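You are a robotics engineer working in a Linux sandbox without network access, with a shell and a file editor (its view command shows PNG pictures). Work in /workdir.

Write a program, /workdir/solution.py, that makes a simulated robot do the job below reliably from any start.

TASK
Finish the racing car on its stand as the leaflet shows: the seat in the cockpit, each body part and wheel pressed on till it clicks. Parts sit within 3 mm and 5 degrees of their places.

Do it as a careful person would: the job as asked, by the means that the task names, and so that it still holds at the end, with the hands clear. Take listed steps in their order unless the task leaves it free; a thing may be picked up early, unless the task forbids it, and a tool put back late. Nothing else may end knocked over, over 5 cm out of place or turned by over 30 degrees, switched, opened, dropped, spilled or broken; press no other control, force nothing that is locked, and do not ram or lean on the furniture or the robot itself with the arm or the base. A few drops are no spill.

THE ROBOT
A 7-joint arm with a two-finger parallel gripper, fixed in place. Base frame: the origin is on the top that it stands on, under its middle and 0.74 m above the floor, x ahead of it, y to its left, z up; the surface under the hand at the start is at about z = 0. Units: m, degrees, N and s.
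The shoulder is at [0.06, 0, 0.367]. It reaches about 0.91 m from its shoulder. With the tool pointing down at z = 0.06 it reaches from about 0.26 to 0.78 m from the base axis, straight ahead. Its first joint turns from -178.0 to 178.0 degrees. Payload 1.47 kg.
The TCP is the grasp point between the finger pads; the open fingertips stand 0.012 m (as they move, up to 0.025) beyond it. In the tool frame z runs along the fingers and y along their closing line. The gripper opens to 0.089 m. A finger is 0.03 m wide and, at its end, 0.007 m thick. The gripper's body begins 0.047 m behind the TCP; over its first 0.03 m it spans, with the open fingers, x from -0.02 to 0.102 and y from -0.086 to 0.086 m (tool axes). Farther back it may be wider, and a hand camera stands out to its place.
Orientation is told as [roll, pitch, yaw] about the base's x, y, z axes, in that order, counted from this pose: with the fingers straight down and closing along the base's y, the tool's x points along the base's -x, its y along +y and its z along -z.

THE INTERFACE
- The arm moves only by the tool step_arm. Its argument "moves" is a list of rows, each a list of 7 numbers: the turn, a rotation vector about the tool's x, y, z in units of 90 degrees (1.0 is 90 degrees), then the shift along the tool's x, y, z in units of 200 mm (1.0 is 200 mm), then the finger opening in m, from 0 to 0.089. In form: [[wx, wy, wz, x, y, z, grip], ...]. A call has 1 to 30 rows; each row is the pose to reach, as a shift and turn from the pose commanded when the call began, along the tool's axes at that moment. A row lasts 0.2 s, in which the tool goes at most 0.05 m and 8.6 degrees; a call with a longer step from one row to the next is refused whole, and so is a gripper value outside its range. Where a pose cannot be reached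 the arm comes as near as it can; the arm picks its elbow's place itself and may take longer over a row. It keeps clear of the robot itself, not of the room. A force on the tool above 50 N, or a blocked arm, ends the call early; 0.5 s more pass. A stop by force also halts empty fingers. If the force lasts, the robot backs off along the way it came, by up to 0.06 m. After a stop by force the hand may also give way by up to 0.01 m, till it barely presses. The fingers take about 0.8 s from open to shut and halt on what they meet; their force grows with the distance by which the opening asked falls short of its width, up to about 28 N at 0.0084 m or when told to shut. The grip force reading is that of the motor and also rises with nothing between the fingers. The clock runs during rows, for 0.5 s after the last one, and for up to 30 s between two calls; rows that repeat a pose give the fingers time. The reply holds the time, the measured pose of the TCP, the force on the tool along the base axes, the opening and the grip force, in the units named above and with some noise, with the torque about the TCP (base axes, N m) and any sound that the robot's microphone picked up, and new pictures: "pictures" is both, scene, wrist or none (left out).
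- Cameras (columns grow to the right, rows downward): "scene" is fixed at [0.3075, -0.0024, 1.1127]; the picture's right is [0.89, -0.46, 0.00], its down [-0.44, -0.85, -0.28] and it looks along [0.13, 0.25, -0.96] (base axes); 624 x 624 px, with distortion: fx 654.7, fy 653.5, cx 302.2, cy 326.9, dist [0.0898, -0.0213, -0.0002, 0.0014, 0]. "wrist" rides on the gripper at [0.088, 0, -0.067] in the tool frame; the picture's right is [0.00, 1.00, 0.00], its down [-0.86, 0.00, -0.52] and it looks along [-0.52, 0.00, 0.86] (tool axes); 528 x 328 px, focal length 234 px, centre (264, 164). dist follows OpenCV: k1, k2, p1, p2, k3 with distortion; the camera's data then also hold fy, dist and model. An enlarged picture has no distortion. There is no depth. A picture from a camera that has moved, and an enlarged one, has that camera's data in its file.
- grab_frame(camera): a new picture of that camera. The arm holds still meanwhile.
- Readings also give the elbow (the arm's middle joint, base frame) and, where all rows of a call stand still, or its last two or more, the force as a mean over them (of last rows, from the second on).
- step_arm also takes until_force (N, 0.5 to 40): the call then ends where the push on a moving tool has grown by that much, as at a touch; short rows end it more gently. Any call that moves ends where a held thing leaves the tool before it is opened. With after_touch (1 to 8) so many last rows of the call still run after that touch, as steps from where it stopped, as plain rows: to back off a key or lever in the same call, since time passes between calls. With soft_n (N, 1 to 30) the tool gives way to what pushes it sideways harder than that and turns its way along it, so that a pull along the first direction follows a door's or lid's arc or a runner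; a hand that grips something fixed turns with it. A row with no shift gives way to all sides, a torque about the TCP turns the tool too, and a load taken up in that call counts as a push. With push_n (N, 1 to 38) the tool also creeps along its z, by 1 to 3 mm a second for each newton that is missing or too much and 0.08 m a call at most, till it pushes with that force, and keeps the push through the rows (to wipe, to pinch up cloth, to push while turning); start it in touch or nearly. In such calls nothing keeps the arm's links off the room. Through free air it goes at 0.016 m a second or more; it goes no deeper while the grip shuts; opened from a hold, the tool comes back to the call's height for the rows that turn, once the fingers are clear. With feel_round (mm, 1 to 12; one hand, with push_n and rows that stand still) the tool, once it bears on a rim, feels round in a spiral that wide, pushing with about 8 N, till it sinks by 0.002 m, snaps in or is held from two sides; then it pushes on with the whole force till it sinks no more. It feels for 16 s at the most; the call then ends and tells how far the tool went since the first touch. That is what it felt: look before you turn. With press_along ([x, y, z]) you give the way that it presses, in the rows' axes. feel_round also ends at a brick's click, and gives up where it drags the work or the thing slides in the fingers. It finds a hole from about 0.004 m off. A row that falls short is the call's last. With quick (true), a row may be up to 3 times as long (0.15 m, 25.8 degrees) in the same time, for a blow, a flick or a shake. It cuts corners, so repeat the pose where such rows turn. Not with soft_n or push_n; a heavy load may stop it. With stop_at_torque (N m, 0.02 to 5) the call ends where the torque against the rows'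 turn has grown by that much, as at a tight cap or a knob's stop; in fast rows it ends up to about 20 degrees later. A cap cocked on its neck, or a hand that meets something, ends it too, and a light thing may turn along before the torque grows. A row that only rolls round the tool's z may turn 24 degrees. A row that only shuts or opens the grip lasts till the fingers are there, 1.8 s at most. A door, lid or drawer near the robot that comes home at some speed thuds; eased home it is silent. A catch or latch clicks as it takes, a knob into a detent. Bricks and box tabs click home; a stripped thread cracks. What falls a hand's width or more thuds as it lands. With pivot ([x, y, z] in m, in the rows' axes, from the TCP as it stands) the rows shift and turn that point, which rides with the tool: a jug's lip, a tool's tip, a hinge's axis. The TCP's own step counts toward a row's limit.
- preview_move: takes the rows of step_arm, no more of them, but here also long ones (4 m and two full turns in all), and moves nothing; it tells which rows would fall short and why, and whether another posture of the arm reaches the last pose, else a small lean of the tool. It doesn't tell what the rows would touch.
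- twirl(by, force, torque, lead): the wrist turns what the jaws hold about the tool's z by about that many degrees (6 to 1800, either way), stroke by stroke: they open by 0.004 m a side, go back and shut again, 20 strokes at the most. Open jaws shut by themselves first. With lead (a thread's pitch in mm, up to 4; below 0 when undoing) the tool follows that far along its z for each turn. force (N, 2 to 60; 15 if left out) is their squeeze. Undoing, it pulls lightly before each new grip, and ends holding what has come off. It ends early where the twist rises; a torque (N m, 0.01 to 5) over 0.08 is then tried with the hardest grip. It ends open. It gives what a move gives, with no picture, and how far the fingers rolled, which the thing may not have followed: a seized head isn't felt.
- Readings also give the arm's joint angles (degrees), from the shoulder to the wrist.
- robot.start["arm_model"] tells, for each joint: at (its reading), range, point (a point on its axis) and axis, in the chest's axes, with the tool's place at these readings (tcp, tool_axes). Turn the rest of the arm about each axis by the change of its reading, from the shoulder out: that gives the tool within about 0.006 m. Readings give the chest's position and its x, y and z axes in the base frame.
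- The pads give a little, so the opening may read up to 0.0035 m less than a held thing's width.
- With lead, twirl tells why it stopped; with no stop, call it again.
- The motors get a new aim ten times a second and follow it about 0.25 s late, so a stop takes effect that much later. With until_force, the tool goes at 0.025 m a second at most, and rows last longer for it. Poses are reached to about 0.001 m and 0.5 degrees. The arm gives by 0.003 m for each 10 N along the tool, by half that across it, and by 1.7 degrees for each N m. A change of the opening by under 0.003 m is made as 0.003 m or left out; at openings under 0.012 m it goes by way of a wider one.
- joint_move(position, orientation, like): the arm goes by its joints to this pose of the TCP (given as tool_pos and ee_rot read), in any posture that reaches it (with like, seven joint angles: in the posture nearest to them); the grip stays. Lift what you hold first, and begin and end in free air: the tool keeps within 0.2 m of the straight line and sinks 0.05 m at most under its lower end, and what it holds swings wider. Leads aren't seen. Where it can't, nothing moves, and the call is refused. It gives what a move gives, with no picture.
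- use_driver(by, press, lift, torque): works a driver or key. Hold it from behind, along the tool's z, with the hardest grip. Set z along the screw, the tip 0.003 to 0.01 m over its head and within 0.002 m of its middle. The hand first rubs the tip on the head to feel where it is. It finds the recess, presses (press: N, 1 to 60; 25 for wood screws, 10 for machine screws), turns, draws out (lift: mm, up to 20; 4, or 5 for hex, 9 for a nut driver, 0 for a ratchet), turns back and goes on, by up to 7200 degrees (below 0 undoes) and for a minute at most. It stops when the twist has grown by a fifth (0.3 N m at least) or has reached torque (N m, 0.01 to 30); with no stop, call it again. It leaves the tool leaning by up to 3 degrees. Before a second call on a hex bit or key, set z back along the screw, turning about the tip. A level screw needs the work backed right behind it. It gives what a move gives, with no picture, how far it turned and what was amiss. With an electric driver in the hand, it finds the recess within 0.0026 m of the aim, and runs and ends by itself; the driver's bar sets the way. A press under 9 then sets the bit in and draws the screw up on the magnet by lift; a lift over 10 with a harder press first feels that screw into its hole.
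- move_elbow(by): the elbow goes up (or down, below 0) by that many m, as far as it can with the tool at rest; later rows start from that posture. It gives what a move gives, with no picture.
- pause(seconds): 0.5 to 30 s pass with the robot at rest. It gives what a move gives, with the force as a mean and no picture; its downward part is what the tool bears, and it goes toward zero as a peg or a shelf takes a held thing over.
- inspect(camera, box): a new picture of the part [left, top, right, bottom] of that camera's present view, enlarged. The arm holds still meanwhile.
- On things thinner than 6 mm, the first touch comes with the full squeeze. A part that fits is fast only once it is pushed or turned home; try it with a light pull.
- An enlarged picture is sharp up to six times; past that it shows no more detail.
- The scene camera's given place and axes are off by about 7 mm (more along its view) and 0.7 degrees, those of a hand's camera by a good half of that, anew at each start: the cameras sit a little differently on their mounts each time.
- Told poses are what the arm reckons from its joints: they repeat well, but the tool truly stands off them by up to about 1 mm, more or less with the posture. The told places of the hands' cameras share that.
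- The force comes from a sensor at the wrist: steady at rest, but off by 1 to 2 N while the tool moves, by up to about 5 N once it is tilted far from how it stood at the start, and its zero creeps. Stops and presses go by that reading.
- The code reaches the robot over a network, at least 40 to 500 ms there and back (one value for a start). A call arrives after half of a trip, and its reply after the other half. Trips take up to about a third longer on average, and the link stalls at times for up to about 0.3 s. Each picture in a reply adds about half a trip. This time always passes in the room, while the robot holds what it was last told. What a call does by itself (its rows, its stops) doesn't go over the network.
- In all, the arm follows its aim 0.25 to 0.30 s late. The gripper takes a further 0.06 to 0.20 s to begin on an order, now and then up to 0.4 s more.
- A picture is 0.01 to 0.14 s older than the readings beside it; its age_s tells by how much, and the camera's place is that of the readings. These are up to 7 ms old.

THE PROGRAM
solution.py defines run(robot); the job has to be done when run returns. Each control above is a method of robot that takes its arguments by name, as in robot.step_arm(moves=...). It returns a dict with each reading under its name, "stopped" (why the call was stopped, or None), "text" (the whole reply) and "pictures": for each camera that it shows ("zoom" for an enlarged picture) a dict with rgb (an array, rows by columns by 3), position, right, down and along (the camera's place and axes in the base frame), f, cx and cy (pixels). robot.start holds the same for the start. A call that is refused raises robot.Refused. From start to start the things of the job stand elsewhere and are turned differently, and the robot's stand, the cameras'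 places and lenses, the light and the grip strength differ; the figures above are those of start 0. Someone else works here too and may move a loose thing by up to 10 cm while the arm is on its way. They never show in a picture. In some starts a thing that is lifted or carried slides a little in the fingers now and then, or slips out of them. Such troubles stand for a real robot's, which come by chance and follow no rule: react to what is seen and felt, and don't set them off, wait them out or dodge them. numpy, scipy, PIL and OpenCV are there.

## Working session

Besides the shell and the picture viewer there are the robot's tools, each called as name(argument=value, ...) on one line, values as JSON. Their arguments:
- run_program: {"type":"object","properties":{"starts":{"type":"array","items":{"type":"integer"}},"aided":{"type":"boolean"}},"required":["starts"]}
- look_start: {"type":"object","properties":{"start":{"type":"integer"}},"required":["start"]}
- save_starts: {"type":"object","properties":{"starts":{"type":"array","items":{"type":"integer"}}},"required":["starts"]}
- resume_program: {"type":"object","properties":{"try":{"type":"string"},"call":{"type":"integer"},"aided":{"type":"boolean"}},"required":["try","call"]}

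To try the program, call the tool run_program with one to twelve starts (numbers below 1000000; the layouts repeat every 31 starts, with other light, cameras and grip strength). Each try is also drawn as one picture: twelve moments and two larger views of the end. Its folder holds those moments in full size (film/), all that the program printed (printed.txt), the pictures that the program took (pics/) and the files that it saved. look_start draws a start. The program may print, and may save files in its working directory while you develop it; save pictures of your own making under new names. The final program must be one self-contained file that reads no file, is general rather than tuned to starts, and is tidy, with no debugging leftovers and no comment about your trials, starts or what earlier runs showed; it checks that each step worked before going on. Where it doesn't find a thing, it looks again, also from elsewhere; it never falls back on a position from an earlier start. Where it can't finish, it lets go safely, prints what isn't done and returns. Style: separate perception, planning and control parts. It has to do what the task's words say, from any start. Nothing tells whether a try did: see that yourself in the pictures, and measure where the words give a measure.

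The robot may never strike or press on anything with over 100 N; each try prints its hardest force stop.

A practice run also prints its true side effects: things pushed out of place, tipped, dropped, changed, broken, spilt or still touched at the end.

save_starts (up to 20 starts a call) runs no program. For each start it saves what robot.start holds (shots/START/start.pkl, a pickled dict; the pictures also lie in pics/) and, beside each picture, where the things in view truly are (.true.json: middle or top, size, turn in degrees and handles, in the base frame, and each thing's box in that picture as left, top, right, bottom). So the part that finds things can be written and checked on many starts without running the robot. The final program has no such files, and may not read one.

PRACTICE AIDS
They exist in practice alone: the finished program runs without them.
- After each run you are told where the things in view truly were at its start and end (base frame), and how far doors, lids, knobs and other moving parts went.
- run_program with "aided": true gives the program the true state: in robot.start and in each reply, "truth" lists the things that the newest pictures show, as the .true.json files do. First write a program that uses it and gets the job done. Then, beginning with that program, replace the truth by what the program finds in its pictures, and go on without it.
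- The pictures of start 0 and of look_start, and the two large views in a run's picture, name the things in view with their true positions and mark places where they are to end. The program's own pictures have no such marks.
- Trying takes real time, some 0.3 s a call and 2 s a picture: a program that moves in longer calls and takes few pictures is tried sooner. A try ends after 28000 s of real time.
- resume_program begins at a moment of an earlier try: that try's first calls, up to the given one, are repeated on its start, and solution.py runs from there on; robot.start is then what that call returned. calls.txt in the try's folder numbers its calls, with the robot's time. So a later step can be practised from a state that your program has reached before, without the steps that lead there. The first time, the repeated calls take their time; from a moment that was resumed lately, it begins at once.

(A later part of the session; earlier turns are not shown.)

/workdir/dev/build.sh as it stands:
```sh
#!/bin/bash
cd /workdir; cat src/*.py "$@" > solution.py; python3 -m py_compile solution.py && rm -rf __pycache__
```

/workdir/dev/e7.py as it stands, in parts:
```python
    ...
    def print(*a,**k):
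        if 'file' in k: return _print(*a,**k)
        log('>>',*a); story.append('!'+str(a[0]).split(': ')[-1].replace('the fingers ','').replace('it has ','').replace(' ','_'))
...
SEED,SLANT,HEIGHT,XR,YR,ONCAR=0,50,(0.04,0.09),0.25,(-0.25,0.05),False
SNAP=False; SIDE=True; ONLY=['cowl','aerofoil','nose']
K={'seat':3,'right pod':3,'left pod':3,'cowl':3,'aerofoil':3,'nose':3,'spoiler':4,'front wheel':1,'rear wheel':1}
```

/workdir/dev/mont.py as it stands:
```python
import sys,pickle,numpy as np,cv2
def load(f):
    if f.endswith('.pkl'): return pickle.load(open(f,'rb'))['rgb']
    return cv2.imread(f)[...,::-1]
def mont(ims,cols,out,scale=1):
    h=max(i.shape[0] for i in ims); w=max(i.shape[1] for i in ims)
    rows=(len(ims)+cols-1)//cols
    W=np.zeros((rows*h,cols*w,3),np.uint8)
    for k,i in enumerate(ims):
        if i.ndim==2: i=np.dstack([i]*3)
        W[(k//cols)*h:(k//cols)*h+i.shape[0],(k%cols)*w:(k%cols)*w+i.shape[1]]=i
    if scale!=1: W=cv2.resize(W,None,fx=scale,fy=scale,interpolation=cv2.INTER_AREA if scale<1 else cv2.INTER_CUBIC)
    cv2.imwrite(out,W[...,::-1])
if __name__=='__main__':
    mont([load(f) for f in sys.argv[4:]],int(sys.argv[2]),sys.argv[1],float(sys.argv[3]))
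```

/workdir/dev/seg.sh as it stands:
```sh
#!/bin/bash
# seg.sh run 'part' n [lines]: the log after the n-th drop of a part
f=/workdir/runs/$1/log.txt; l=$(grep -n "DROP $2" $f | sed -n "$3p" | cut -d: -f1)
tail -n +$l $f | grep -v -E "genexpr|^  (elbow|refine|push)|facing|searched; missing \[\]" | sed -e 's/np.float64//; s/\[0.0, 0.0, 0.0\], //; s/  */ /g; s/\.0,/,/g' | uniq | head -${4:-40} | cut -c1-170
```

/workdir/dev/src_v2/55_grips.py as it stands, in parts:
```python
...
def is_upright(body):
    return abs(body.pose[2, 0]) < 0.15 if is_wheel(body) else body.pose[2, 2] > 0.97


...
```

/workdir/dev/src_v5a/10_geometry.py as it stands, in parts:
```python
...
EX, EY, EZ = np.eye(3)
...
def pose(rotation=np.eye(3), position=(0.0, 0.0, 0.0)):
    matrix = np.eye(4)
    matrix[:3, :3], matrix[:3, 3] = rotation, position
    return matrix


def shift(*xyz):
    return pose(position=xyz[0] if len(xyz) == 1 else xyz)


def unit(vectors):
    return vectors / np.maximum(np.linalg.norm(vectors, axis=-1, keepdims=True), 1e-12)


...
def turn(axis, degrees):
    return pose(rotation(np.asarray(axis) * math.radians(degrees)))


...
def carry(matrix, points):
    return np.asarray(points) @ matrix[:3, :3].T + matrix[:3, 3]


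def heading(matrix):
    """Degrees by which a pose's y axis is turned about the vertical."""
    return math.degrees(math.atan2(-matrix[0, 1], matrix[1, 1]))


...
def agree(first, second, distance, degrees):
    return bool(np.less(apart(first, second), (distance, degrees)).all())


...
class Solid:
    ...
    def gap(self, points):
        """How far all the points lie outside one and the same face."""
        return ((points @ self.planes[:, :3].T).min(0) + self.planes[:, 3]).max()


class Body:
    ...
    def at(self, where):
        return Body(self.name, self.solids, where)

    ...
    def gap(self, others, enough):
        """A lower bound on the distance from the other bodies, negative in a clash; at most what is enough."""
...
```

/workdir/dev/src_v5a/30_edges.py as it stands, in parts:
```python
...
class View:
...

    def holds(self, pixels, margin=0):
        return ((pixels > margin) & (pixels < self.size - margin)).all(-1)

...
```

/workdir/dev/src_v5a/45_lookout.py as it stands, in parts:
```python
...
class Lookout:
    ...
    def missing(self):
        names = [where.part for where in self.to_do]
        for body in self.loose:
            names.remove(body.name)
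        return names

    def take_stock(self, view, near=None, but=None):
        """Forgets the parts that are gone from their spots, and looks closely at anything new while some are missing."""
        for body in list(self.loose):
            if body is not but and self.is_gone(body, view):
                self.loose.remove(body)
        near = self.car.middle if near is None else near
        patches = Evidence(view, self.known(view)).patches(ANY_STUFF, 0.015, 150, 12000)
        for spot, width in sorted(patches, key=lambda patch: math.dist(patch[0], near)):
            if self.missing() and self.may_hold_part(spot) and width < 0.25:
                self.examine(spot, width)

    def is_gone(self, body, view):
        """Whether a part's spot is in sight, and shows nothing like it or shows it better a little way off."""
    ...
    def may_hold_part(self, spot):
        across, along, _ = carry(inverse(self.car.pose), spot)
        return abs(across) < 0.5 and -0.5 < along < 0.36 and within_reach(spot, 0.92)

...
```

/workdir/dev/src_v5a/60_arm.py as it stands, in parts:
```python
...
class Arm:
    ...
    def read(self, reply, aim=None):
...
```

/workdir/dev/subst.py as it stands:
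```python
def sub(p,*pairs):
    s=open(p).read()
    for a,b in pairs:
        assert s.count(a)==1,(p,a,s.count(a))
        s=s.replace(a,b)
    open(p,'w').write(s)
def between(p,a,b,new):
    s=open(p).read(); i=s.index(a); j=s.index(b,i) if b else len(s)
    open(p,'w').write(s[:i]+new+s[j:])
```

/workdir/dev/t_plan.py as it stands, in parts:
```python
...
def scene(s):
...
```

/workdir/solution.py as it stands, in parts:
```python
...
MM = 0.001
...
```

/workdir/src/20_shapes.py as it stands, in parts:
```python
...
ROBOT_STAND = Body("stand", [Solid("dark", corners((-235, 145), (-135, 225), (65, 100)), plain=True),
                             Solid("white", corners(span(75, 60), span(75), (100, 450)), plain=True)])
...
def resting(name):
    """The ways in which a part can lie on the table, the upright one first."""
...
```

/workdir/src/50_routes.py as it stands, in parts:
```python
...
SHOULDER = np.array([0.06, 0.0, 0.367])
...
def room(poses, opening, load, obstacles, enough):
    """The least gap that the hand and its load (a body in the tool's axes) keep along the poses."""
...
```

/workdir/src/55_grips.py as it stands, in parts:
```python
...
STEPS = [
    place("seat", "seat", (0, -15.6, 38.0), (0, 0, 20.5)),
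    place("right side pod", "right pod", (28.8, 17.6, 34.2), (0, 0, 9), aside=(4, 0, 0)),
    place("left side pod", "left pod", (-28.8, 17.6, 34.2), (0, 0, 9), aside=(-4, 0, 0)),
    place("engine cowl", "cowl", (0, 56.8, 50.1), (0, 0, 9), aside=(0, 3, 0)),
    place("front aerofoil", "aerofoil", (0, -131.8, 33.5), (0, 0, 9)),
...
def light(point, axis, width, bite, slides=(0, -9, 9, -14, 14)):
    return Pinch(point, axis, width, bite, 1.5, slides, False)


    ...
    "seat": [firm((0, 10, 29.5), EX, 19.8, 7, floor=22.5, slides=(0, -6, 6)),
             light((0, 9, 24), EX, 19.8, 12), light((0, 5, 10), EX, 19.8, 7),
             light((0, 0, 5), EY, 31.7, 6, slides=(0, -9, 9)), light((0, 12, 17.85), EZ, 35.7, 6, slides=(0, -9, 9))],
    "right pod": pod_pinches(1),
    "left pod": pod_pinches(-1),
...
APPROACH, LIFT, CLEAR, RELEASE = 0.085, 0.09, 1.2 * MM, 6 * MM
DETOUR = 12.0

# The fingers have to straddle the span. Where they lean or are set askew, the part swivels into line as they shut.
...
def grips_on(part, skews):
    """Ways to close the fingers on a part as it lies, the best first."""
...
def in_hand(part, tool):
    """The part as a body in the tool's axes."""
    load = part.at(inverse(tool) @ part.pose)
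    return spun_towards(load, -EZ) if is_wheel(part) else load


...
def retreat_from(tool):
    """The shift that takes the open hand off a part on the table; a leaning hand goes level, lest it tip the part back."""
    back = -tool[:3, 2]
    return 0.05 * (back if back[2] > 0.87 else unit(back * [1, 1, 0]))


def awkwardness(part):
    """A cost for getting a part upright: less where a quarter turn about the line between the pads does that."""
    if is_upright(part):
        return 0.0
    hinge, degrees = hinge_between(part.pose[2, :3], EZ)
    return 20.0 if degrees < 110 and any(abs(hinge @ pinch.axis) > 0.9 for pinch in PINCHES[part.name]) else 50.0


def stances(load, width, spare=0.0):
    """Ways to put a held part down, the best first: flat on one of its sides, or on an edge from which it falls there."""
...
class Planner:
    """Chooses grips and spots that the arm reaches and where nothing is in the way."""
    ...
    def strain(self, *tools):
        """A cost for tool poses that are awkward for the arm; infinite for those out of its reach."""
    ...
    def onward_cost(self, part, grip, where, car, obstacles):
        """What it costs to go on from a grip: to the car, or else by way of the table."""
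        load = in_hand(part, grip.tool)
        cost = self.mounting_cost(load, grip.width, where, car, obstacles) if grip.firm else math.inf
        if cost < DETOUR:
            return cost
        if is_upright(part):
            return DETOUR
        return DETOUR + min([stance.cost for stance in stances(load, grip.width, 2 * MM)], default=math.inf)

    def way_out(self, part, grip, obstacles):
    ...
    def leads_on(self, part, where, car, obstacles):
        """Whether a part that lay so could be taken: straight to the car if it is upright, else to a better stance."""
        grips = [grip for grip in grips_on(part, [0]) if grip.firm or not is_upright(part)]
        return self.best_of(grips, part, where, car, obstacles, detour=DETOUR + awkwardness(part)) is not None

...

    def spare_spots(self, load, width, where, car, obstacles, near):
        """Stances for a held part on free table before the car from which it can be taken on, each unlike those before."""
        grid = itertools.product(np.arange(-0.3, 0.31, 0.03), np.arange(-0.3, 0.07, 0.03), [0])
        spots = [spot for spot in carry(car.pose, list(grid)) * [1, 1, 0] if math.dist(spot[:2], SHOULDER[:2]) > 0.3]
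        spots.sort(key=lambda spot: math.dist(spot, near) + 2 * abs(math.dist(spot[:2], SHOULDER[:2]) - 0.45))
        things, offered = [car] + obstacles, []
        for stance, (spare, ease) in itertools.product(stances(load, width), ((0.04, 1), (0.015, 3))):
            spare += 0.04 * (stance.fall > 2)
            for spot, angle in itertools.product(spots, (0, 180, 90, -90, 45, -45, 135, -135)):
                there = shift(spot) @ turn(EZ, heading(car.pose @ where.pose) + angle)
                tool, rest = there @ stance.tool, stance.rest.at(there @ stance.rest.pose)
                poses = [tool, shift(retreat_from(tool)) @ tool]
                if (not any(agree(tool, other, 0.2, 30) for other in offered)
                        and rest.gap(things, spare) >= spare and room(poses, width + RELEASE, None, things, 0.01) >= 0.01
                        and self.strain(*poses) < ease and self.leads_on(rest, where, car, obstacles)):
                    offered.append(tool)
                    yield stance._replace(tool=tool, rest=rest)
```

```bash
cd /workdir; python3 - <<'E'
exec(open('dev/subst.py').read())
s=open('src/55_grips.py').read()
i=s.index("    def spare_spots(")
s=s[:i]+'''    def moved_to(self, spots, stance, width, things):
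        """The stance at each of the spots where there is room for it and the arm gets to it, the easy ones first."""
        for (spare, ease), spot, angle in itertools.product(((0.04, 1), (0.015, 3)), spots, (0, 180, 90, -90, 45, -45, 135, -135)):
            there, spare = spot @ turn(EZ, angle), spare + 0.04 * (stance.fall > 2)
            tool, rest = there @ stance.tool, stance.rest.at(there @ stance.rest.pose)
            poses = [tool, shift(retreat_from(tool)) @ tool]
            if (rest.gap(things, spare) >= spare and room(poses, width + RELEASE, None, things, 0.01) >= 0.01
                    and self.strain(*poses) < ease):
                yield stance._replace(tool=tool, rest=rest)

    def spare_spots(self, load, width, where, car, obstacles, near):
        """Stances for a held part on free table, each unlike those before; first those from which it can be taken on."""
        grid = itertools.product(np.arange(-0.3, 0.31, 0.03), np.arange(-0.3, 0.07, 0.03), [0])
        points = [point for point in carry(car.pose, list(grid)) * [1, 1, 0] if math.dist(point[:2], SHOULDER[:2]) > 0.3]
        points.sort(key=lambda point: math.dist(point, near) + 2 * abs(math.dist(point[:2], SHOULDER[:2]) - 0.45))
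        spots, offered = [shift(point) @ turn(EZ, heading(car.pose @ where.pose)) for point in points], []
        for choosy, stance in itertools.product((True, False), stances(load, width)[:6]):
            for moved in itertools.islice(self.moved_to(spots, stance, width, [car] + obstacles), 10):
                if (not any(agree(moved.tool, other, 0.2, 30) for other in offered)
                        and (not choosy or self.leads_on(moved.rest, where, car, obstacles))):
                    offered.append(moved.tool)
                    yield moved
'''
open('src/55_grips.py','w').write(s)
sub('src/55_grips.py',
("if grip.firm or not is_upright(part)]\n","if grip.firm or not is_upright(part)][:300]\n"),
("light((0, 0, 5), EY, 31.7, 6, slides=(0, -9, 9))","light((0, 0, 5), EY, 31.7, 6, slides=(0, -11.5, 11.5))"))
E
cd dev; ./build.sh; timeout 300 python3 -u t_tipped.py 2>&1 | sed -e 's/np.float64//; s/  */ /g'
```

```text
seat [105 189 189 154 156] 0.1s
 1 [ 1. -0. -0.] 100 (3, -1, -12, 0, 11.5, 0) -> tipped 0 fall 3 polar [25.28 0.52 0.03 71.32 56.97 21.07] 1.1s
 2 [-1. -0. -0.] 100 (3, 1, 0, 0, 0, 0) -> tipped 90 fall 0 polar [ 19.17 0.44 0.03 199.17 0. 0. ] 6.6s
 3 [-0. 1. -0.] 100 (2, 1, -12, 9, 9, 0) -> tipped 0 fall 3 polar [22.55 0.51 0.03 69.62 56.26 24.55] 1.3s
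 4 [-0. -0.7 0.7] 100 (2, -1, -36, 0, 0, 0) -> tipped 0 fall 9 polar [24.98 0.52 0.03 70.75 59.12 21.75] 1.8s
right pod [230 182 226 191 22] 0.2s
 1 [-1. 0. 0.] 100 (1, 1, -12, 0, 9, 0) -> tipped 0 fall 4 polar [ 16.4 0.54 0.03 286.22 -53.1 15.74] 1.5s
 2 [-0. 0.1 1. ] 100 (1, 1, -12, 0, 9, 0) -> tipped 93 fall 2 polar [ 17.03 0.54 0.03 286.68 -50.56 15.95] 4.3s
 3 [1. 0. 0.] 100 (1, -1, -12, 0, 9, 0) -> tipped 0 fall 4 polar [ 17.14 0.54 0.03 286.3 -55.91 17.73] 1.8s
 4 [-0. -1. -0.] 100 (4, -1, -12, 0, 0, 0) -> tipped 0 fall 7 polar [ 15.63 0.54 0.03 285.57 -57.94 16.25] 2.5s
cowl [222 246 246 115 1 1 12] 0.2s
 1 [1. 0. 0.] 100 (4, 1, -24, 9, 0, 0) -> tipped 90 fall 1 polar [ 17.73 0.55 0.03 288.05 -58.09 18.29] 2.9s
 2 [-1. 0. 0.] 100 (4, 1, -12, 0, 0, 0) -> tipped 0 fall 11 polar [ 14.33 0.46 0.04 343.83 54.35 18.3 ] 1.2s
 3 [-0. 0.3 0.9] 100 (3, -1, -24, 0, -9, 0) -> tipped 90 fall 0 polar [ 9.7 0.53 0.07 279.7 -84.55 14.44] 3.9s
 4 [0.5 0.3 0.8] 100 (1, 1, -24, -9, 0, 0) -> tipped 0 fall 44 polar [ 9.84 0.53 0.08 277.81 -85.27 13.92] 2.2s
 5 [-0.5 0.3 0.8] 100 (1, 1, -36, 9, 0, 0) -> tipped 0 fall 36 polar [-2.41 0.52 0.07 90.49 86.97 2.73] 2.4s
 6 [-0. -1. -0.] 100 (2, -1, -36, 0, 9, 0) -> tipped 0 fall 0 polar [21.55 0.54 0.03 66.55 49.54 21.49] 2.9s
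aerofoil [257 299 70] 0.1s
 1 [-0. -0.1 1. ] 100 (3, -1, -36, 0, -9, 0) -> tipped 0 fall 43 polar [ 8.38 0.53 0.09 277.83 -82.95 11.96] 2.4s
 2 [-0. 1. -0.] 100 (4, 1, 12, 0, 0, 0) -> tipped 0 fall 11 polar [ 7.56 0.47 0.03 355.05 60.68 4.52] 2.3s
nose [235 274 97 100 3] 0.2s
 1 [-0. -0.1 1. ] 100 (4, 1, -12, 0, -9, 0) -> tipped 90 fall 0 polar [ 8.74 0.53 0.08 278.74 -80.91 12.45] 3.1s
 2 [ 1. -0.1 0.1] 100 (5, -1, -36, 0, 0, 0) -> tipped 90 fall 0 polar [ 17.66 0.55 0.04 287.66 -54.56 17.38] 2.6s
 3 [-1. -0.1 0.1] 100 (5, 1, -36, 0, 0, 0) -> tipped 90 fall 0 polar [ 17.66 0.55 0.04 287.66 -54.56 17.37] 2.6s
 4 [-0. 1. -0.] 100 (4, 1, -12, 9, 0, 0) -> tipped 0 fall 9 polar [ 14.84 0.54 0.03 284.4 -62.85 16.9 ] 5.6s
spoiler [122 281 294 75 33 33] 0.1s
 1 [-0. 1. -0.2] 100 (1, 1, -12, 9, 0, 0) -> tipped 0 fall 0 polar [ 14.07 0.54 0.04 284.07 -63.99 16.04] 2.1s
 2 [-0. -1. -0.1] 100 (1, -1, -24, 0, 0, 0) -> tipped 0 fall 0 polar [ 16.94 0.54 0.04 286.94 -60.2 18.34] 2.4s
 3 [-0. -0.1 1. ] 100 (3, 1, -12, 0, 0, 0) -> tipped 90 fall 0 polar [ 10.52 0.53 0.06 280.52 -76.69 14.24] 4.9s
 4 [ 1. -0. -0.] 100 (4, -1, -24, 0, 0, 0) -> tipped 0 fall 0 polar [ 13.58 0.53 0.04 283.58 -64.15 15.5 ] 2.0s
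 5 [-1. -0. -0.] 100 (3, 1, -24, 0, 0, 0) -> tipped 0 fall 0 polar [ 13.57 0.54 0.04 283.57 -64.16 15.48] 1.9s
front wheel [ 2 331 327] 0.1s
 1 [ 1. -0. -0.] 100 (6, -1, -24, 0, 9, 0) -> tipped 0 fall 0 polar [ 14.45 0.54 0.04 284.45 -63.91 16.47] 4.3s
 2 [-1. -0. -0.] 100 (0, 1, 48, 0, 3, 0) direct 5.1s
rear wheel [ 2 261 263] 0.1s
 1 [ 1. -0. -0.] 100 (8, -1, -24, 0, 9, 0) -> tipped 0 fall 0 polar [ 14.14 0.54 0.03 284.14 -64. 16.13] 4.8s
 2 [-1. -0. -0.] 100 (0, 1, 48, 0, 3, 0) direct 5.9s
```

```bash
cd /workdir; python3 - <<'E'
exec(open('dev/subst.py').read())
sub('src/55_grips.py',
("""        return DETOUR + min([stance.cost for stance in stances(load, grip.width, 2 * MM)], default=math.inf)
""","""        return DETOUR + min([stance.cost + NO_GAIN * (awkwardness(stance.rest) >= awkwardness(part))
                             for stance in stances(load, grip.width, 2 * MM)], default=math.inf)
"""),
("DETOUR = 12.0\n","DETOUR, NO_GAIN = 12.0, 30.0\n"))
sub('dev/e7.py',("ONLY=['cowl','aerofoil','nose']","ONLY=['seat','cowl','aerofoil','nose']"),("{'seat':3","{'seat':2"))
E
cd dev; ./build.sh; timeout 20 python3 -u t_tipped.py 2>&1 | sed -e 's/np.float64//; s/  */ /g' | head -5;  ./build.sh dev/hooks.py dev/e7.py; tail -5 ../solution.py
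```

```text
seat [105 189 189 154 156] 0.1s
 1 [ 1. -0. -0.] 100 (3, -1, -12, 0, 11.5, 0) -> tipped 0 fall 3 polar [25.28 0.52 0.03 71.32 56.97 21.07] 1.2s
 2 [-1. -0. -0.] 100 (3, 1, 0, 0, 0, 0) -> tipped 90 fall 0 polar [ 19.17 0.44 0.03 199.17 0. 0. ] 6.9s
 3 [-0. 1. -0.] 100 (2, 1, -12, 9, 9, 0) -> tipped 0 fall 3 polar [22.55 0.51 0.03 69.62 56.26 24.55] 1.4s
 4 [-0. -0.7 0.7] 100 (2, -1, -36, 0, 0, 0) -> tipped 0 fall 9 polar [24.98 0.52 0.03 70.75 59.12 21.75] 1.9s
            break
    B.stand_clear()
SEED,SLANT,HEIGHT,XR,YR,ONCAR=0,50,(0.04,0.09),0.25,(-0.25,0.05),False
SNAP=False; SIDE=True; ONLY=['seat','cowl','aerofoil','nose']
K={'seat':2,'right pod':3,'left pod':3,'cowl':3,'aerofoil':3,'nose':3,'spoiler':4,'front wheel':1,'rear wheel':1}
```

```bash
cd /workdir/dev; ./build.sh; cat > t_seat2.py <<'E'
from t_plan import *
st=pickle.load(open('../shots/0/start.pkl','rb')); P=Planner(st); car,leaf,loose=scene(0); w=STEPS[0]; obs=[leaf,ROBOT_STAND]
for i in (1,2):
    r=resting('seat')[i]; b=r.at(car.pose@shift(0.16,-0.1,0)@turn(EZ,100)@r.pose); out=[]
    for g in grips_on(b,[0]):
        if g.key[7]!=0 or g.key[5]!=1: continue
        ld=in_hand(b.at(g.swivel@b.pose),g.tool); s=[x for x in stances(ld,g.width,2*MM) if is_upright(x.rest)]; s0=[x for x in stances(ld,g.width) if is_upright(x.rest)]
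        if s0: out.append((round(g.cost,1),g.key[4:],s and (round(s[0].cost,1),round(s[0].fall,1)),round(s0[0].cost,1)))
    print(i,*out,sep='\n')
E
timeout 100 python3 t_seat2.py | sed 's/np.float64//g'
```

```text
1
((4.7), (4, 1, -24, 0, 0, 0), ((37.9), (11.8)), (37.9))
((12.0), (4, 1, -48, 0, -9, 0), ((36.5), (11.8)), (36.5))
2
((5.4), (3, 1, -12, 0, 11.5, 0), [], (10.9))
((12.0), (4, 1, 48, 0, 9, 0), ((37.6), (11.8)), (37.6))
```

```bash
cd /workdir; python3 - <<'E'
exec(open('dev/subst.py').read())
sub('src/55_grips.py',
("""             light((0, 9, 24), EX, 19.8, 12), light((0, 5, 10), EX, 19.8, 7),
             light((0, 0, 5), EY, 31.7, 6, slides=(0, -11.5, 11.5))""","""             light((0, 9, 24), EX, 19.8, 12), light((0, 5, 10), EX, 19.8, 7),
             light((0, 8.5, 29), EY, 14.5, 6, slides=(0, -3, 3)),
             light((0, 0, 5), EY, 31.7, 6, slides=(0, -9, 9))"""))
E
cd dev; ./build.sh; timeout 100 python3 t_seat2.py | sed 's/np.float64//g';  timeout 20 python3 -u t_tipped.py 2>&1 | sed -e 's/np.float64//; s/  */ /g' | head -5;  ./build.sh dev/hooks.py dev/e7.py
```

```text
1
((4.3), (3, 1, 24, 0, 3, 0), ((11.9), (2.6)), (11.9))
((4.7), (3, 1, 24, 0, 0, 0), ((11.9), (2.6)), (11.9))
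((4.7), (5, 1, -24, 0, 0, 0), ((37.9), (11.8)), (37.9))
((5.2), (3, 1, 24, 0, -3, 0), ((11.9), (2.6)), (11.6))
((8.1), (3, 1, 36, 0, 3, 0), ((6.8), (2.2)), (6.8))
((12.0), (5, 1, -48, 0, -9, 0), ((36.5), (11.8)), (36.5))
2
(1.0, (3, 1, 0, 0, 0, 0), [], (25.1))
(1.0, (3, 1, 0, 0, 3, 0), ((15.4), (2.8)), (15.4))
((1.7), (3, 1, -12, 0, -3, 0), ((8.5), (1.7)), (8.5))
((1.9), (3, 1, -12, 0, 0, 0), ((8.5), (1.7)), (8.5))
((2.1), (3, 1, -12, 0, 3, 0), ((8.5), (1.7)), (8.5))
((4.3), (3, 1, -24, 0, -3, 0), ((4.5), (0.0)), (4.5))
((4.7), (3, 1, -24, 0, 0, 0), ((4.5), (0.0)), (4.5))
((5.2), (3, 1, -24, 0, 3, 0), ((4.5), (0.0)), (4.5))
((8.1), (3, 1, -36, 0, -3, 0), ((3.0), (0.0)), (3.0))
((12.0), (5, 1, 48, 0, 9, 0), ((37.6), (11.8)), (37.6))
seat [105 189 189 154 156] 0.1s
 1 [ 1. -0. -0.] 100 (3, -1, -24, 0, -3, 0) -> tipped 0 fall 0 polar [ 14.42 0.55 0.04 284.42 -63.92 16.44] 1.5s
 2 [-1. -0. -0.] 100 (3, 1, -24, 0, -3, 0) -> tipped 0 fall 0 polar [ 14.88 0.53 0.04 284.88 -63.79 16.95] 1.5s
 3 [-0. 1. -0.] 100 (2, 1, -12, 9, 9, 0) -> tipped 0 fall 3 polar [22.55 0.51 0.03 69.62 56.26 24.55] 1.3s
 4 [-0. -0.7 0.7] 100 (2, -1, -36, 0, 0, 0) -> tipped 0 fall 9 polar [24.98 0.52 0.03 70.75 59.12 21.75] 1.8s
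```

run_program(starts=[25,26], aided=true)

```text
start 25: the program ran to its end; ended at 1666 s after 982 calls; force stops 0; side effects: none; picture: runs/043_start25/film.png
truly, at the start (base frame, m): racing seat middle [0.62, 0.177, 0.018], turned 100.0 degrees; front aerofoil middle [0.219, 0.264, 0.008], turned -94.0 degrees; nose cone middle [0.5, 0.306, 0.009], turned -165.0 degrees; left side pod middle [0.301, 0.296, 0.012], turned -23.0 degrees; right side pod middle [0.295, 0.143, 0.012], turned -73.0 degrees; engine cowl middle [0.069, 0.432, 0.018], turned 137.0 degrees; tail spoiler middle [0.628, 0.29, 0.021], turned -179.0 degrees; yellow-ringed slick tyre middle [0.256, 0.375, 0.024], turned 0.0 degrees; red-ringed slick tyre middle [0.18, 0.375, 0.024], turned 0.0 degrees; yellow-ringed slick tyre middle [0.584, 0.375, 0.024], turned 0.0 degrees; red-ringed slick tyre middle [0.66, 0.375, 0.024], turned 0.0 degrees
truly, at the end (base frame, m): racing seat middle [0.42, 0.3, 0.056], turned 1.0 degrees; front aerofoil middle [0.42, 0.183, 0.041], turned 0.0 degrees; nose cone middle [0.42, 0.225, 0.059], turned 0.0 degrees; left side pod middle [0.301, 0.296, 0.012], turned -23.0 degrees; right side pod middle [0.295, 0.143, 0.012], turned -73.0 degrees; engine cowl middle [0.42, 0.372, 0.068], turned 0.0 degrees; tail spoiler middle [0.628, 0.29, 0.021], turned -179.0 degrees; yellow-ringed slick tyre middle [0.256, 0.375, 0.024], turned 0.0 degrees; red-ringed slick tyre middle [0.18, 0.375, 0.024], turned 0.0 degrees; yellow-ringed slick tyre middle [0.584, 0.375, 0.024], turned 0.0 degrees; red-ringed slick tyre middle [0.66, 0.375, 0.024], turned 0.0 degrees; car leaflet middle [0.371, 0.564, 0.133], turned 3.0 degrees
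seat | 1 >0/0 0 | 3 >0/2 0
engine cowl | 3 >6/0 6 >0/0 0 | 0 | 2 >6/0 6 >0/0 0
front aerofoil | 1 !missed_it 1 !it_slipped_out_of_the_fingers 1 >0/43 0 | 0 | 0
nose cone | 1 >4/0 4 >0/9 1 !missed_it 1 >4/0 4 >0/5 0 | 0 | 1 !missed_it 1 >4/0 4 !been_moved 4 >0/7 0

start 26: the program ran to its end; ended at 1015 s after 599 calls; force stops 0; side effects: none; picture: runs/043_start26/film.png
truly, at the start (base frame, m): racing seat middle [0.691, -0.005, 0.018], turned -2.0 degrees; front aerofoil middle [0.243, 0.146, 0.008], turned -9.0 degrees; nose cone middle [0.694, 0.217, 0.009], turned 104.0 degrees; left side pod middle [0.556, 0.152, 0.012], turned 124.0 degrees; right side pod middle [0.613, 0.065, 0.012], turned 178.0 degrees; engine cowl middle [0.339, 0.235, 0.018], turned 76.0 degrees; tail spoiler middle [0.575, 0.263, 0.021], turned -169.0 degrees; yellow-ringed slick tyre middle [0.306, 0.325, 0.024], turned 0.0 degrees; red-ringed slick tyre middle [0.23, 0.325, 0.024], turned 0.0 degrees; yellow-ringed slick tyre middle [0.634, 0.325, 0.024], turned 0.0 degrees; red-ringed slick tyre middle [0.71, 0.325, 0.024], turned 0.0 degrees
truly, at the end (base frame, m): racing seat middle [0.47, 0.25, 0.056], turned 0.0 degrees; front aerofoil middle [0.47, 0.133, 0.041], turned 0.0 degrees; nose cone middle [0.47, 0.175, 0.059], turned 0.0 degrees; left side pod middle [0.556, 0.152, 0.012], turned 124.0 degrees; right side pod middle [0.613, 0.065, 0.012], turned 178.0 degrees; engine cowl middle [0.47, 0.323, 0.068], turned 0.0 degrees; tail spoiler middle [0.575, 0.263, 0.021], turned -169.0 degrees; yellow-ringed slick tyre middle [0.306, 0.325, 0.024], turned 0.0 degrees; red-ringed slick tyre middle [0.23, 0.325, 0.024], turned 0.0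 degrees; yellow-ringed slick tyre middle [0.634, 0.325, 0.024], turned 0.0 degrees; red-ringed slick tyre middle [0.71, 0.325, 0.024], turned 0.0 degrees; car leaflet middle [0.434, 0.5, 0.133], turned 4.0 degrees
seat | 0 | 1 >0/2 0
engine cowl | 1 >6/1 6 >0/3 0 | 1 >6/0 6 >0/3 0 | 0
front aerofoil | 0 !been_moved 0 | 0 | 0
nose cone | 0 | 0 | 0
```

```bash
cd /workdir; grep -h -B7 -E "^>> .*(missed|slipped|moved)" runs/043_start2[56]/log.txt | grep -v -E "^  (refine|elbow|travel|pick)" | sed -e 's/np.float64//; s/  */ /g' | cut -c1-170; grep -c forgot runs/043_start2[56]/log.txt; python3 - <<'E'
exec(open('dev/subst.py').read())
sub('dev/e7.py',("SIDE=True; ONLY=['seat','cowl','aerofoil','nose']","SIDE=False; ONLY=None"),("0,50,(0.04,0.09),0.25,(-0.25,0.05),False","0,15,(0.06,0.095),0.04,(-0.14,0.13),True"),
("K={'seat':2,'right pod':3,'left pod':3,'cowl':3,'aerofoil':3,'nose':3,'spoiler':4,'front wheel':1,'rear wheel':1}","K={'seat':1,'right pod':1,'left pod':1,'cowl':1,'aerofoil':1,'nose':1,'spoiler':1}"))
E
dev/build.sh dev/hooks.py dev/e7.py
```

```text
 fit#72 refine aerofoil sup 0.93 moved [ 0.68 -0.37 -0.05 -0.22 0.06 0.04]
 fit#73 load_in aerofoil sup 0.89 moved [ 0.08 -0.4 -0. -0.06 0.09 -0.37]
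 opening 0.0229
 call 394 step_arm {} stopped in row 18: the held thing left the tool | force: [-0.2, 0.1, -0.4] / gripper_width: 0.0
 ! follow it slipped out of the fingers
 ! travel it slipped out of the fingers
>> front aerofoil: it slipped out of the fingers
--
 close_on (2, 1, -24, 18, -14, 0) 0.0286
 fit#81 refine aerofoil sup 0.65 moved [ 0.76 -0.16 -0.38 -0.13 -0.12 -0.08]
 rec#82 [0.396, 0.147, 0.008] ('aerofoil', [0.397, 0.1465, 0.0138], 6.4, -1.0, 0.66)
 call 443 step_arm {} stopped in row 2: the held thing left the tool | force: [-0.8, 0.1, 1.2] / mean force: [-1.82, 0.25, 3.38] / gripper_width: 0.0151
 opening 0.0432
>> front aerofoil: the fingers missed it
--
 close_on (2, -1, 0, 0, 0, 0) 0.0286
 fit#85 refine aerofoil sup 0.97 moved [-0.01 -0.38 0.09 -0.25 -0.25 -0.04]
 fit#86 load_in aerofoil sup 0.96 moved [ 0.97 -0.4 0.06 0.03 0.1 -0.08]
 opening 0.0287
 call 468 step_arm {'until_force': 6.0} stopped in row 8: the held thing left the tool | force: [-0.8, -0.1, -0.4] / gripper_width: 0.0151
 ! follow it slipped out of the fingers
>> front aerofoil: it slipped out of the fingers
--
 fit#149 refine nose sup 0.84 moved [ 0.17 3.84 -0.4 -1.25 0.18 0.05]
 close_on (4, 1, -12, 0, -9, 0) 0.019
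 fit#150 refine nose sup 0.81 moved [-0.58 0.7 -0.42 0.3 2.37 -0.41]
 opening 0.0328
>> nose cone: the fingers missed it
--
 fit#175 refine nose sup 1.00 moved [-1.03 -3.45 2.42 -0.59 5.39 0.35]
 close_on (4, 1, -12, -9, 0, 0) 0.019
 fit#176 refine nose sup 1.00 moved [ 0. -0.17 -0.5 0.14 1.27 0.2 ]
 opening 0.0328
>> nose cone: the fingers missed it
--
 fit#182 refine nose sup 0.97 moved [-0.55 -0.91 -0.1 0. 0.33 -0.84]
 close_on (1, 1, -24, 0, 9, 0) 0.025
 fit#183 refine nose sup 1.00 moved [ 0.08 3.12 0.26 -4.07 -0.06 -2.16]
 opening 0.0389
>> nose cone: it has been moved
--
 close_on (0, -1, 0, 0, 0, 0) 0.0229
 fit#71 refine aerofoil sup 0.00 moved [-0.69 -2.56 -0. 0. 0. -2.15]
 rec#72 [0.39, -0.012, 0.007] ('aerofoil', [0.4451, -0.0361, -0.0], -48.2, 1.0, 0.46)
 opening 0.0364
>> front aerofoil: it has been moved
runs/043_start25/log.txt:13
runs/043_start26/log.txt:0
```

run_program(starts=[30,20,24], aided=true)

```text
start 30: the program ran to its end; ended at 1257 s after 796 calls; force stops 0; side effects: none; picture: runs/044_start30/film.png
truly, at the start (base frame, m): racing seat middle [0.428, 0.095, 0.018], turned -88.0 degrees; front aerofoil middle [0.297, 0.326, 0.008], turned 98.0 degrees; nose cone middle [0.613, 0.125, 0.009], turned -165.0 degrees; left side pod middle [0.042, 0.366, 0.012], turned -73.0 degrees; right side pod middle [0.724, 0.11, 0.012], turned 41.0 degrees; engine cowl middle [0.206, 0.13, 0.018], turned 39.0 degrees; tail spoiler middle [0.475, 0.228, 0.021], turned -142.0 degrees; yellow-ringed slick tyre middle [0.206, 0.325, 0.024], turned 0.0 degrees; red-ringed slick tyre middle [0.13, 0.325, 0.024], turned 0.0 degrees; yellow-ringed slick tyre middle [0.534, 0.325, 0.024], turned 0.0 degrees; red-ringed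 slick tyre middle [0.61, 0.325, 0.024], turned 0.0 degrees; car leaflet middle [0.397, 0.516, 0.133], turned -2.0 degrees; bearing bridge middle [-0.116, 0.315, 0.006], turned 0.0 degrees
truly, at the end (base frame, m): racing seat middle [0.37, 0.25, 0.056], turned 0.0 degrees; front aerofoil middle [0.37, 0.133, 0.041], turned 0.0 degrees; nose cone middle [0.37, 0.175, 0.059], turned -1.0 degrees; left side pod middle [0.342, 0.283, 0.046], turned 0.0 degrees; right side pod middle [0.399, 0.283, 0.046], turned 0.0 degrees; engine cowl middle [0.37, 0.322, 0.068], turned 0.0 degrees; tail spoiler middle [0.37, 0.392, 0.071], turned 0.0 degrees; yellow-ringed slick tyre middle [0.32, 0.183, 0.05], turned -90.0 degrees; red-ringed slick tyre middle [0.321, 0.359, 0.05], turned -90.0 degrees; yellow-ringed slick tyre middle [0.421, 0.183, 0.05], turned 90.0 degrees; red-ringed slick tyre middle [0.42, 0.359, 0.05], turned -91.0 degrees; car leaflet middle [0.397, 0.516, 0.133], turned -2.0 degrees
seat | 4 >4/0 4 >0/10 0
right side pod | 3 >0/5 0
left side pod | 2 >1/1 1 >0/4 0
engine cowl | 0
front aerofoil | 0
nose cone | 3 >4/0 4 >0/9 0
tail spoiler | 3 >5/0 5 >0/0 0

start 20: the program ran to its end; ended at 152 s after 115 calls; force stops 0; side effects: none; picture: runs/044_start20/film.png
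truly, at the start (base frame, m): racing seat middle [0.33, 0.296, 0.018], turned 70.0 degrees; front aerofoil middle [0.447, 0.099, 0.008], turned 45.0 degrees; nose cone middle [0.682, 0.199, 0.009], turned -69.0 degrees; left side pod middle [0.391, 0.424, 0.012], turned -48.0 degrees; right side pod middle [0.561, 0.333, 0.012], turned 53.0 degrees; engine cowl middle [0.345, 0.217, 0.018], turned -116.0 degrees; tail spoiler middle [0.783, 0.224, 0.021], turned 79.0 degrees; yellow-ringed slick tyre middle [0.306, 0.375, 0.024], turned 0.0 degrees; red-ringed slick tyre middle [0.23, 0.375, 0.024], turned 0.0 degrees; yellow-ringed slick tyre middle [0.634, 0.375, 0.024], turned 0.0 degrees; red-ringed slick tyre middle [0.71, 0.375, 0.024], turned 0.0 degrees; car leaflet middle [0.352, 0.585, 0.133], turned 1.0 degrees
truly, at the end (base frame, m): racing seat middle [0.487, 0.296, 0.066], turned 45.0 degrees; front aerofoil middle [0.447, 0.099, 0.008], turned 45.0 degrees; nose cone middle [0.682, 0.199, 0.009], turned -69.0 degrees; left side pod middle [0.391, 0.424, 0.012], turned -48.0 degrees; right side pod middle [0.561, 0.333, 0.012], turned 53.0 degrees; engine cowl middle [0.345, 0.217, 0.018], turned -116.0 degrees; tail spoiler middle [0.783, 0.224, 0.021], turned 79.0 degrees; yellow-ringed slick tyre middle [0.306, 0.375, 0.024], turned 0.0 degrees; red-ringed slick tyre middle [0.23, 0.375, 0.024], turned 0.0 degrees; yellow-ringed slick tyre middle [0.634, 0.375, 0.024], turned 0.0 degrees; red-ringed slick tyre middle [0.71, 0.375, 0.024], turned 0.0 degrees
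seat | 0 | !no_grip_is_to_be_had !no_grip_is_to_be_had !no_grip_is_to_be_had !no_grip_is_to_be_had !no_grip_is_to_be_had FAILED

start 24: the program ran to its end; ended at 1944 s after 980 calls; force stops 0; side effects: none; picture: runs/044_start24/film.png
truly, at the start (base frame, m): racing seat middle [0.425, 0.142, 0.018], turned -176.0 degrees; front aerofoil middle [0.112, 0.29, 0.008], turned -13.0 degrees; nose cone middle [0.422, 0.259, 0.009], turned -150.0 degrees; left side pod middle [0.259, 0.059, 0.012], turned -166.0 degrees; right side pod middle [0.664, 0.257, 0.012], turned -137.0 degrees; engine cowl middle [0.253, 0.263, 0.018], turned 8.0 degrees; tail spoiler middle [0.539, 0.229, 0.021], turned -49.0 degrees; yellow-ringed slick tyre middle [0.156, 0.375, 0.024], turned 0.0 degrees; red-ringed slick tyre middle [0.08, 0.375, 0.024], turned 0.0 degrees; yellow-ringed slick tyre middle [0.484, 0.375, 0.024], turned 0.0 degrees; red-ringed slick tyre middle [0.56, 0.375, 0.024], turned 0.0 degrees; car leaflet middle [0.188, 0.571, 0.133], turned 4.0 degrees; gear spacer middle [-0.102, 0.285, 0.004], turned 0.0 degrees
truly, at the end (base frame, m): racing seat middle [0.32, 0.3, 0.056], turned 0.0 degrees; front aerofoil middle [0.32, 0.183, 0.041], turned 0.0 degrees; nose cone middle [0.32, 0.225, 0.059], turned 0.0 degrees; left side pod middle [0.292, 0.333, 0.046], turned 0.0 degrees; right side pod middle [0.349, 0.333, 0.046], turned 0.0 degrees; engine cowl middle [0.32, 0.372, 0.068], turned 0.0 degrees; tail spoiler middle [0.32, 0.443, 0.071], turned 0.0 degrees; yellow-ringed slick tyre middle [0.269, 0.233, 0.05], turned -90.0 degrees; red-ringed slick tyre middle [0.27, 0.409, 0.05], turned 90.0 degrees; yellow-ringed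 slick tyre middle [0.371, 0.233, 0.05], turned 90.0 degrees; red-ringed slick tyre middle [0.37, 0.409, 0.05], turned -90.0 degrees; car leaflet middle [0.188, 0.571, 0.133], turned 4.0 degrees
seat | 2 >2/0 2 >0/0 0
right side pod | 1 >0/4 0
left side pod | 1 >0/8 0
engine cowl | 1 >6/1 6 >0/7 0
front aerofoil | (nose) >0/0 1 >1/0 1 !been_moved 1 >0/43 0
nose cone | 1 >4/0 4 >0/9 0
tail spoiler | 3 >5/0 5 >0/0 0
```

```bash
cd /workdir/dev; r=../runs/043_start25; grep forgot $r/log.txt | tr '\n' ';'; python3 mont.py ../v/a.png 4 0.75 $(grep forgot $r/log.txt | head -12 | awk -v r=$r '{printf "%s/o%03d.jpg\n",r,$NF}')
```

```text
  forgot rear wheel 43;  forgot front wheel 60;  forgot front wheel 91;  forgot front wheel 97;  forgot spoiler 103;  forgot rear wheel 104;  forgot rear wheel 112;  forgot rear wheel 128;  forgot front wheel 129;  forgot spoiler 140;  forgot rear wheel 141;  forgot rear wheel 160;  forgot spoiler 161;
```

View /workdir/v/a.png

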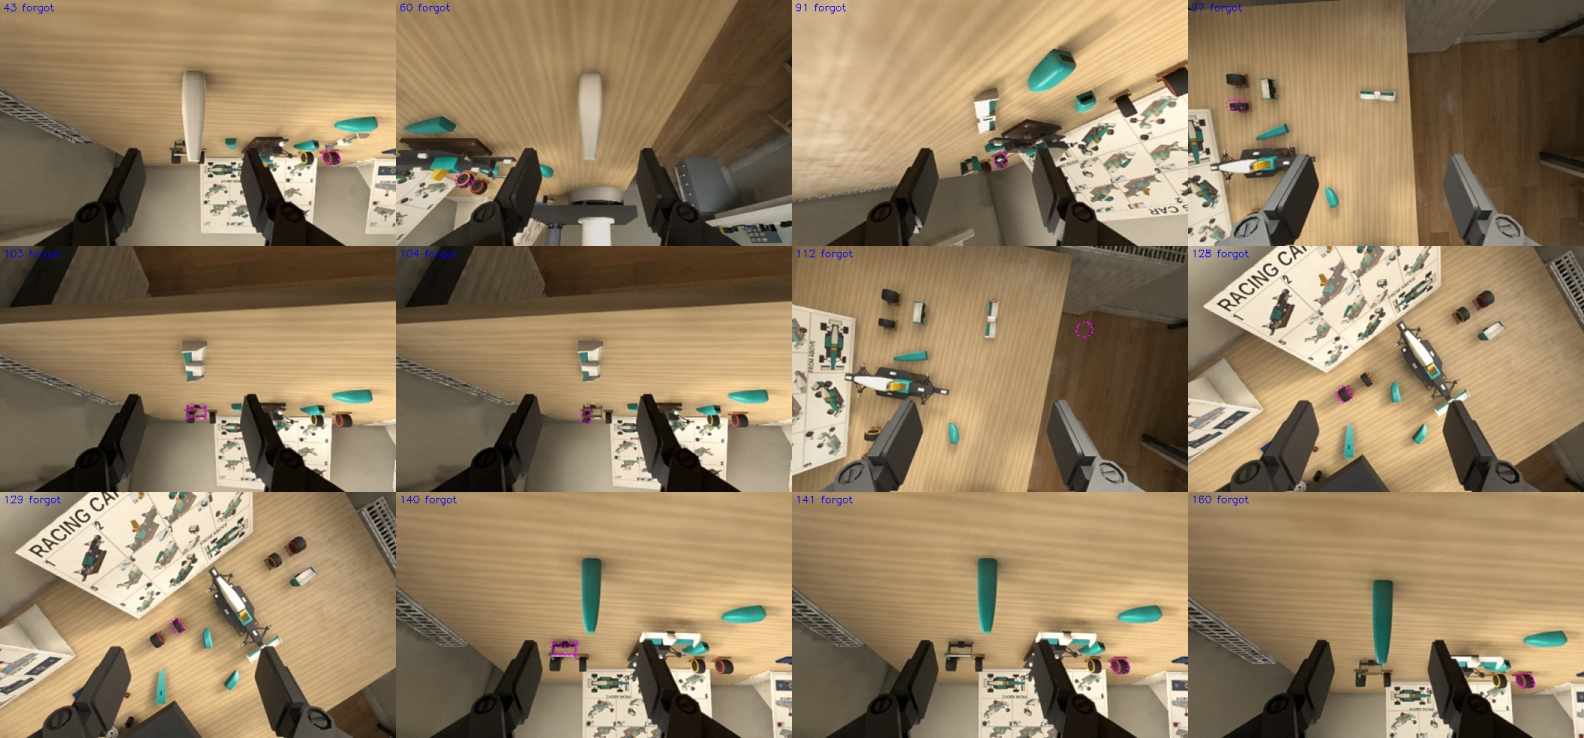

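```bash
cd /workdir; python3 - <<'E'
exec(open('dev/subst.py').read())
sub('src/30_edges.py',("""    def holds(self""","""    def overlooks(self, point):
        \"\"\"Whether a point is seen from well above, rather than across the things before it.\"\"\"
        return unit(self.camera[:3, 3] - point)[2] > 0.55

    def holds(self"""))
sub('src/45_lookout.py',("if body is not but and self.is_gone(body, view):","if body is not but and view.overlooks(body.middle) and self.is_gone(body, view):"),
("if self.missing() and self.may_hold_part(spot) and width < 0.25:","if self.missing() and view.overlooks(spot) and self.may_hold_part(spot) and width < 0.25:"))
E
dev/seg.sh 044_start20 seat 1 14; cd dev; r=../runs/044_start20;  python3 mont.py ../v/a.png 3 1 $(ls $r/o*.jpg | tail -6)
```

```text
 DROP seat [ 13.25 -20.94 81.51 -4.77 -14.1 -33.48]
== seat True call 51 t 62.0
 travel -> [ 36.37 0.44 0.42 180. -0. -27. ] j [59, -29, -20, 138, -16, 44, 12.0] call 54
 travel -> [ 44.71 0.56 0.3 118.34 0. 0. ] j [69, 20, -28, 99, 10, 64, -68.0] call 61
 rec#15 [0.478, 0.273, 0.015] ('seat', [0.5008, 0.2531, 0.0219], 104, -0.19, 0.47)
 pick seat None
>> seat: no grip is to be had
 travel -> [ 40.09 0.55 0.3 118.51 0. 0. ] j [66, 18, -29, 102, 10, 63, -68.0] call 67
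 rec#16 [0.488, 0.27, 0.015] ('seat', [0.4971, 0.2618, 0.0269], 78.4, -0.8, 0.65)
 pick seat None
>> seat: no grip is to be had
 travel -> [ 23.48 0.54 0.3 241.42 0. 0. ] j [63, 20, -45, 103, 16, 63, 50.0] call 73
 rec#17 [0.461, 0.308, 0.015] None
 rec#18 [0.016, 0.351, 0.015] None
```

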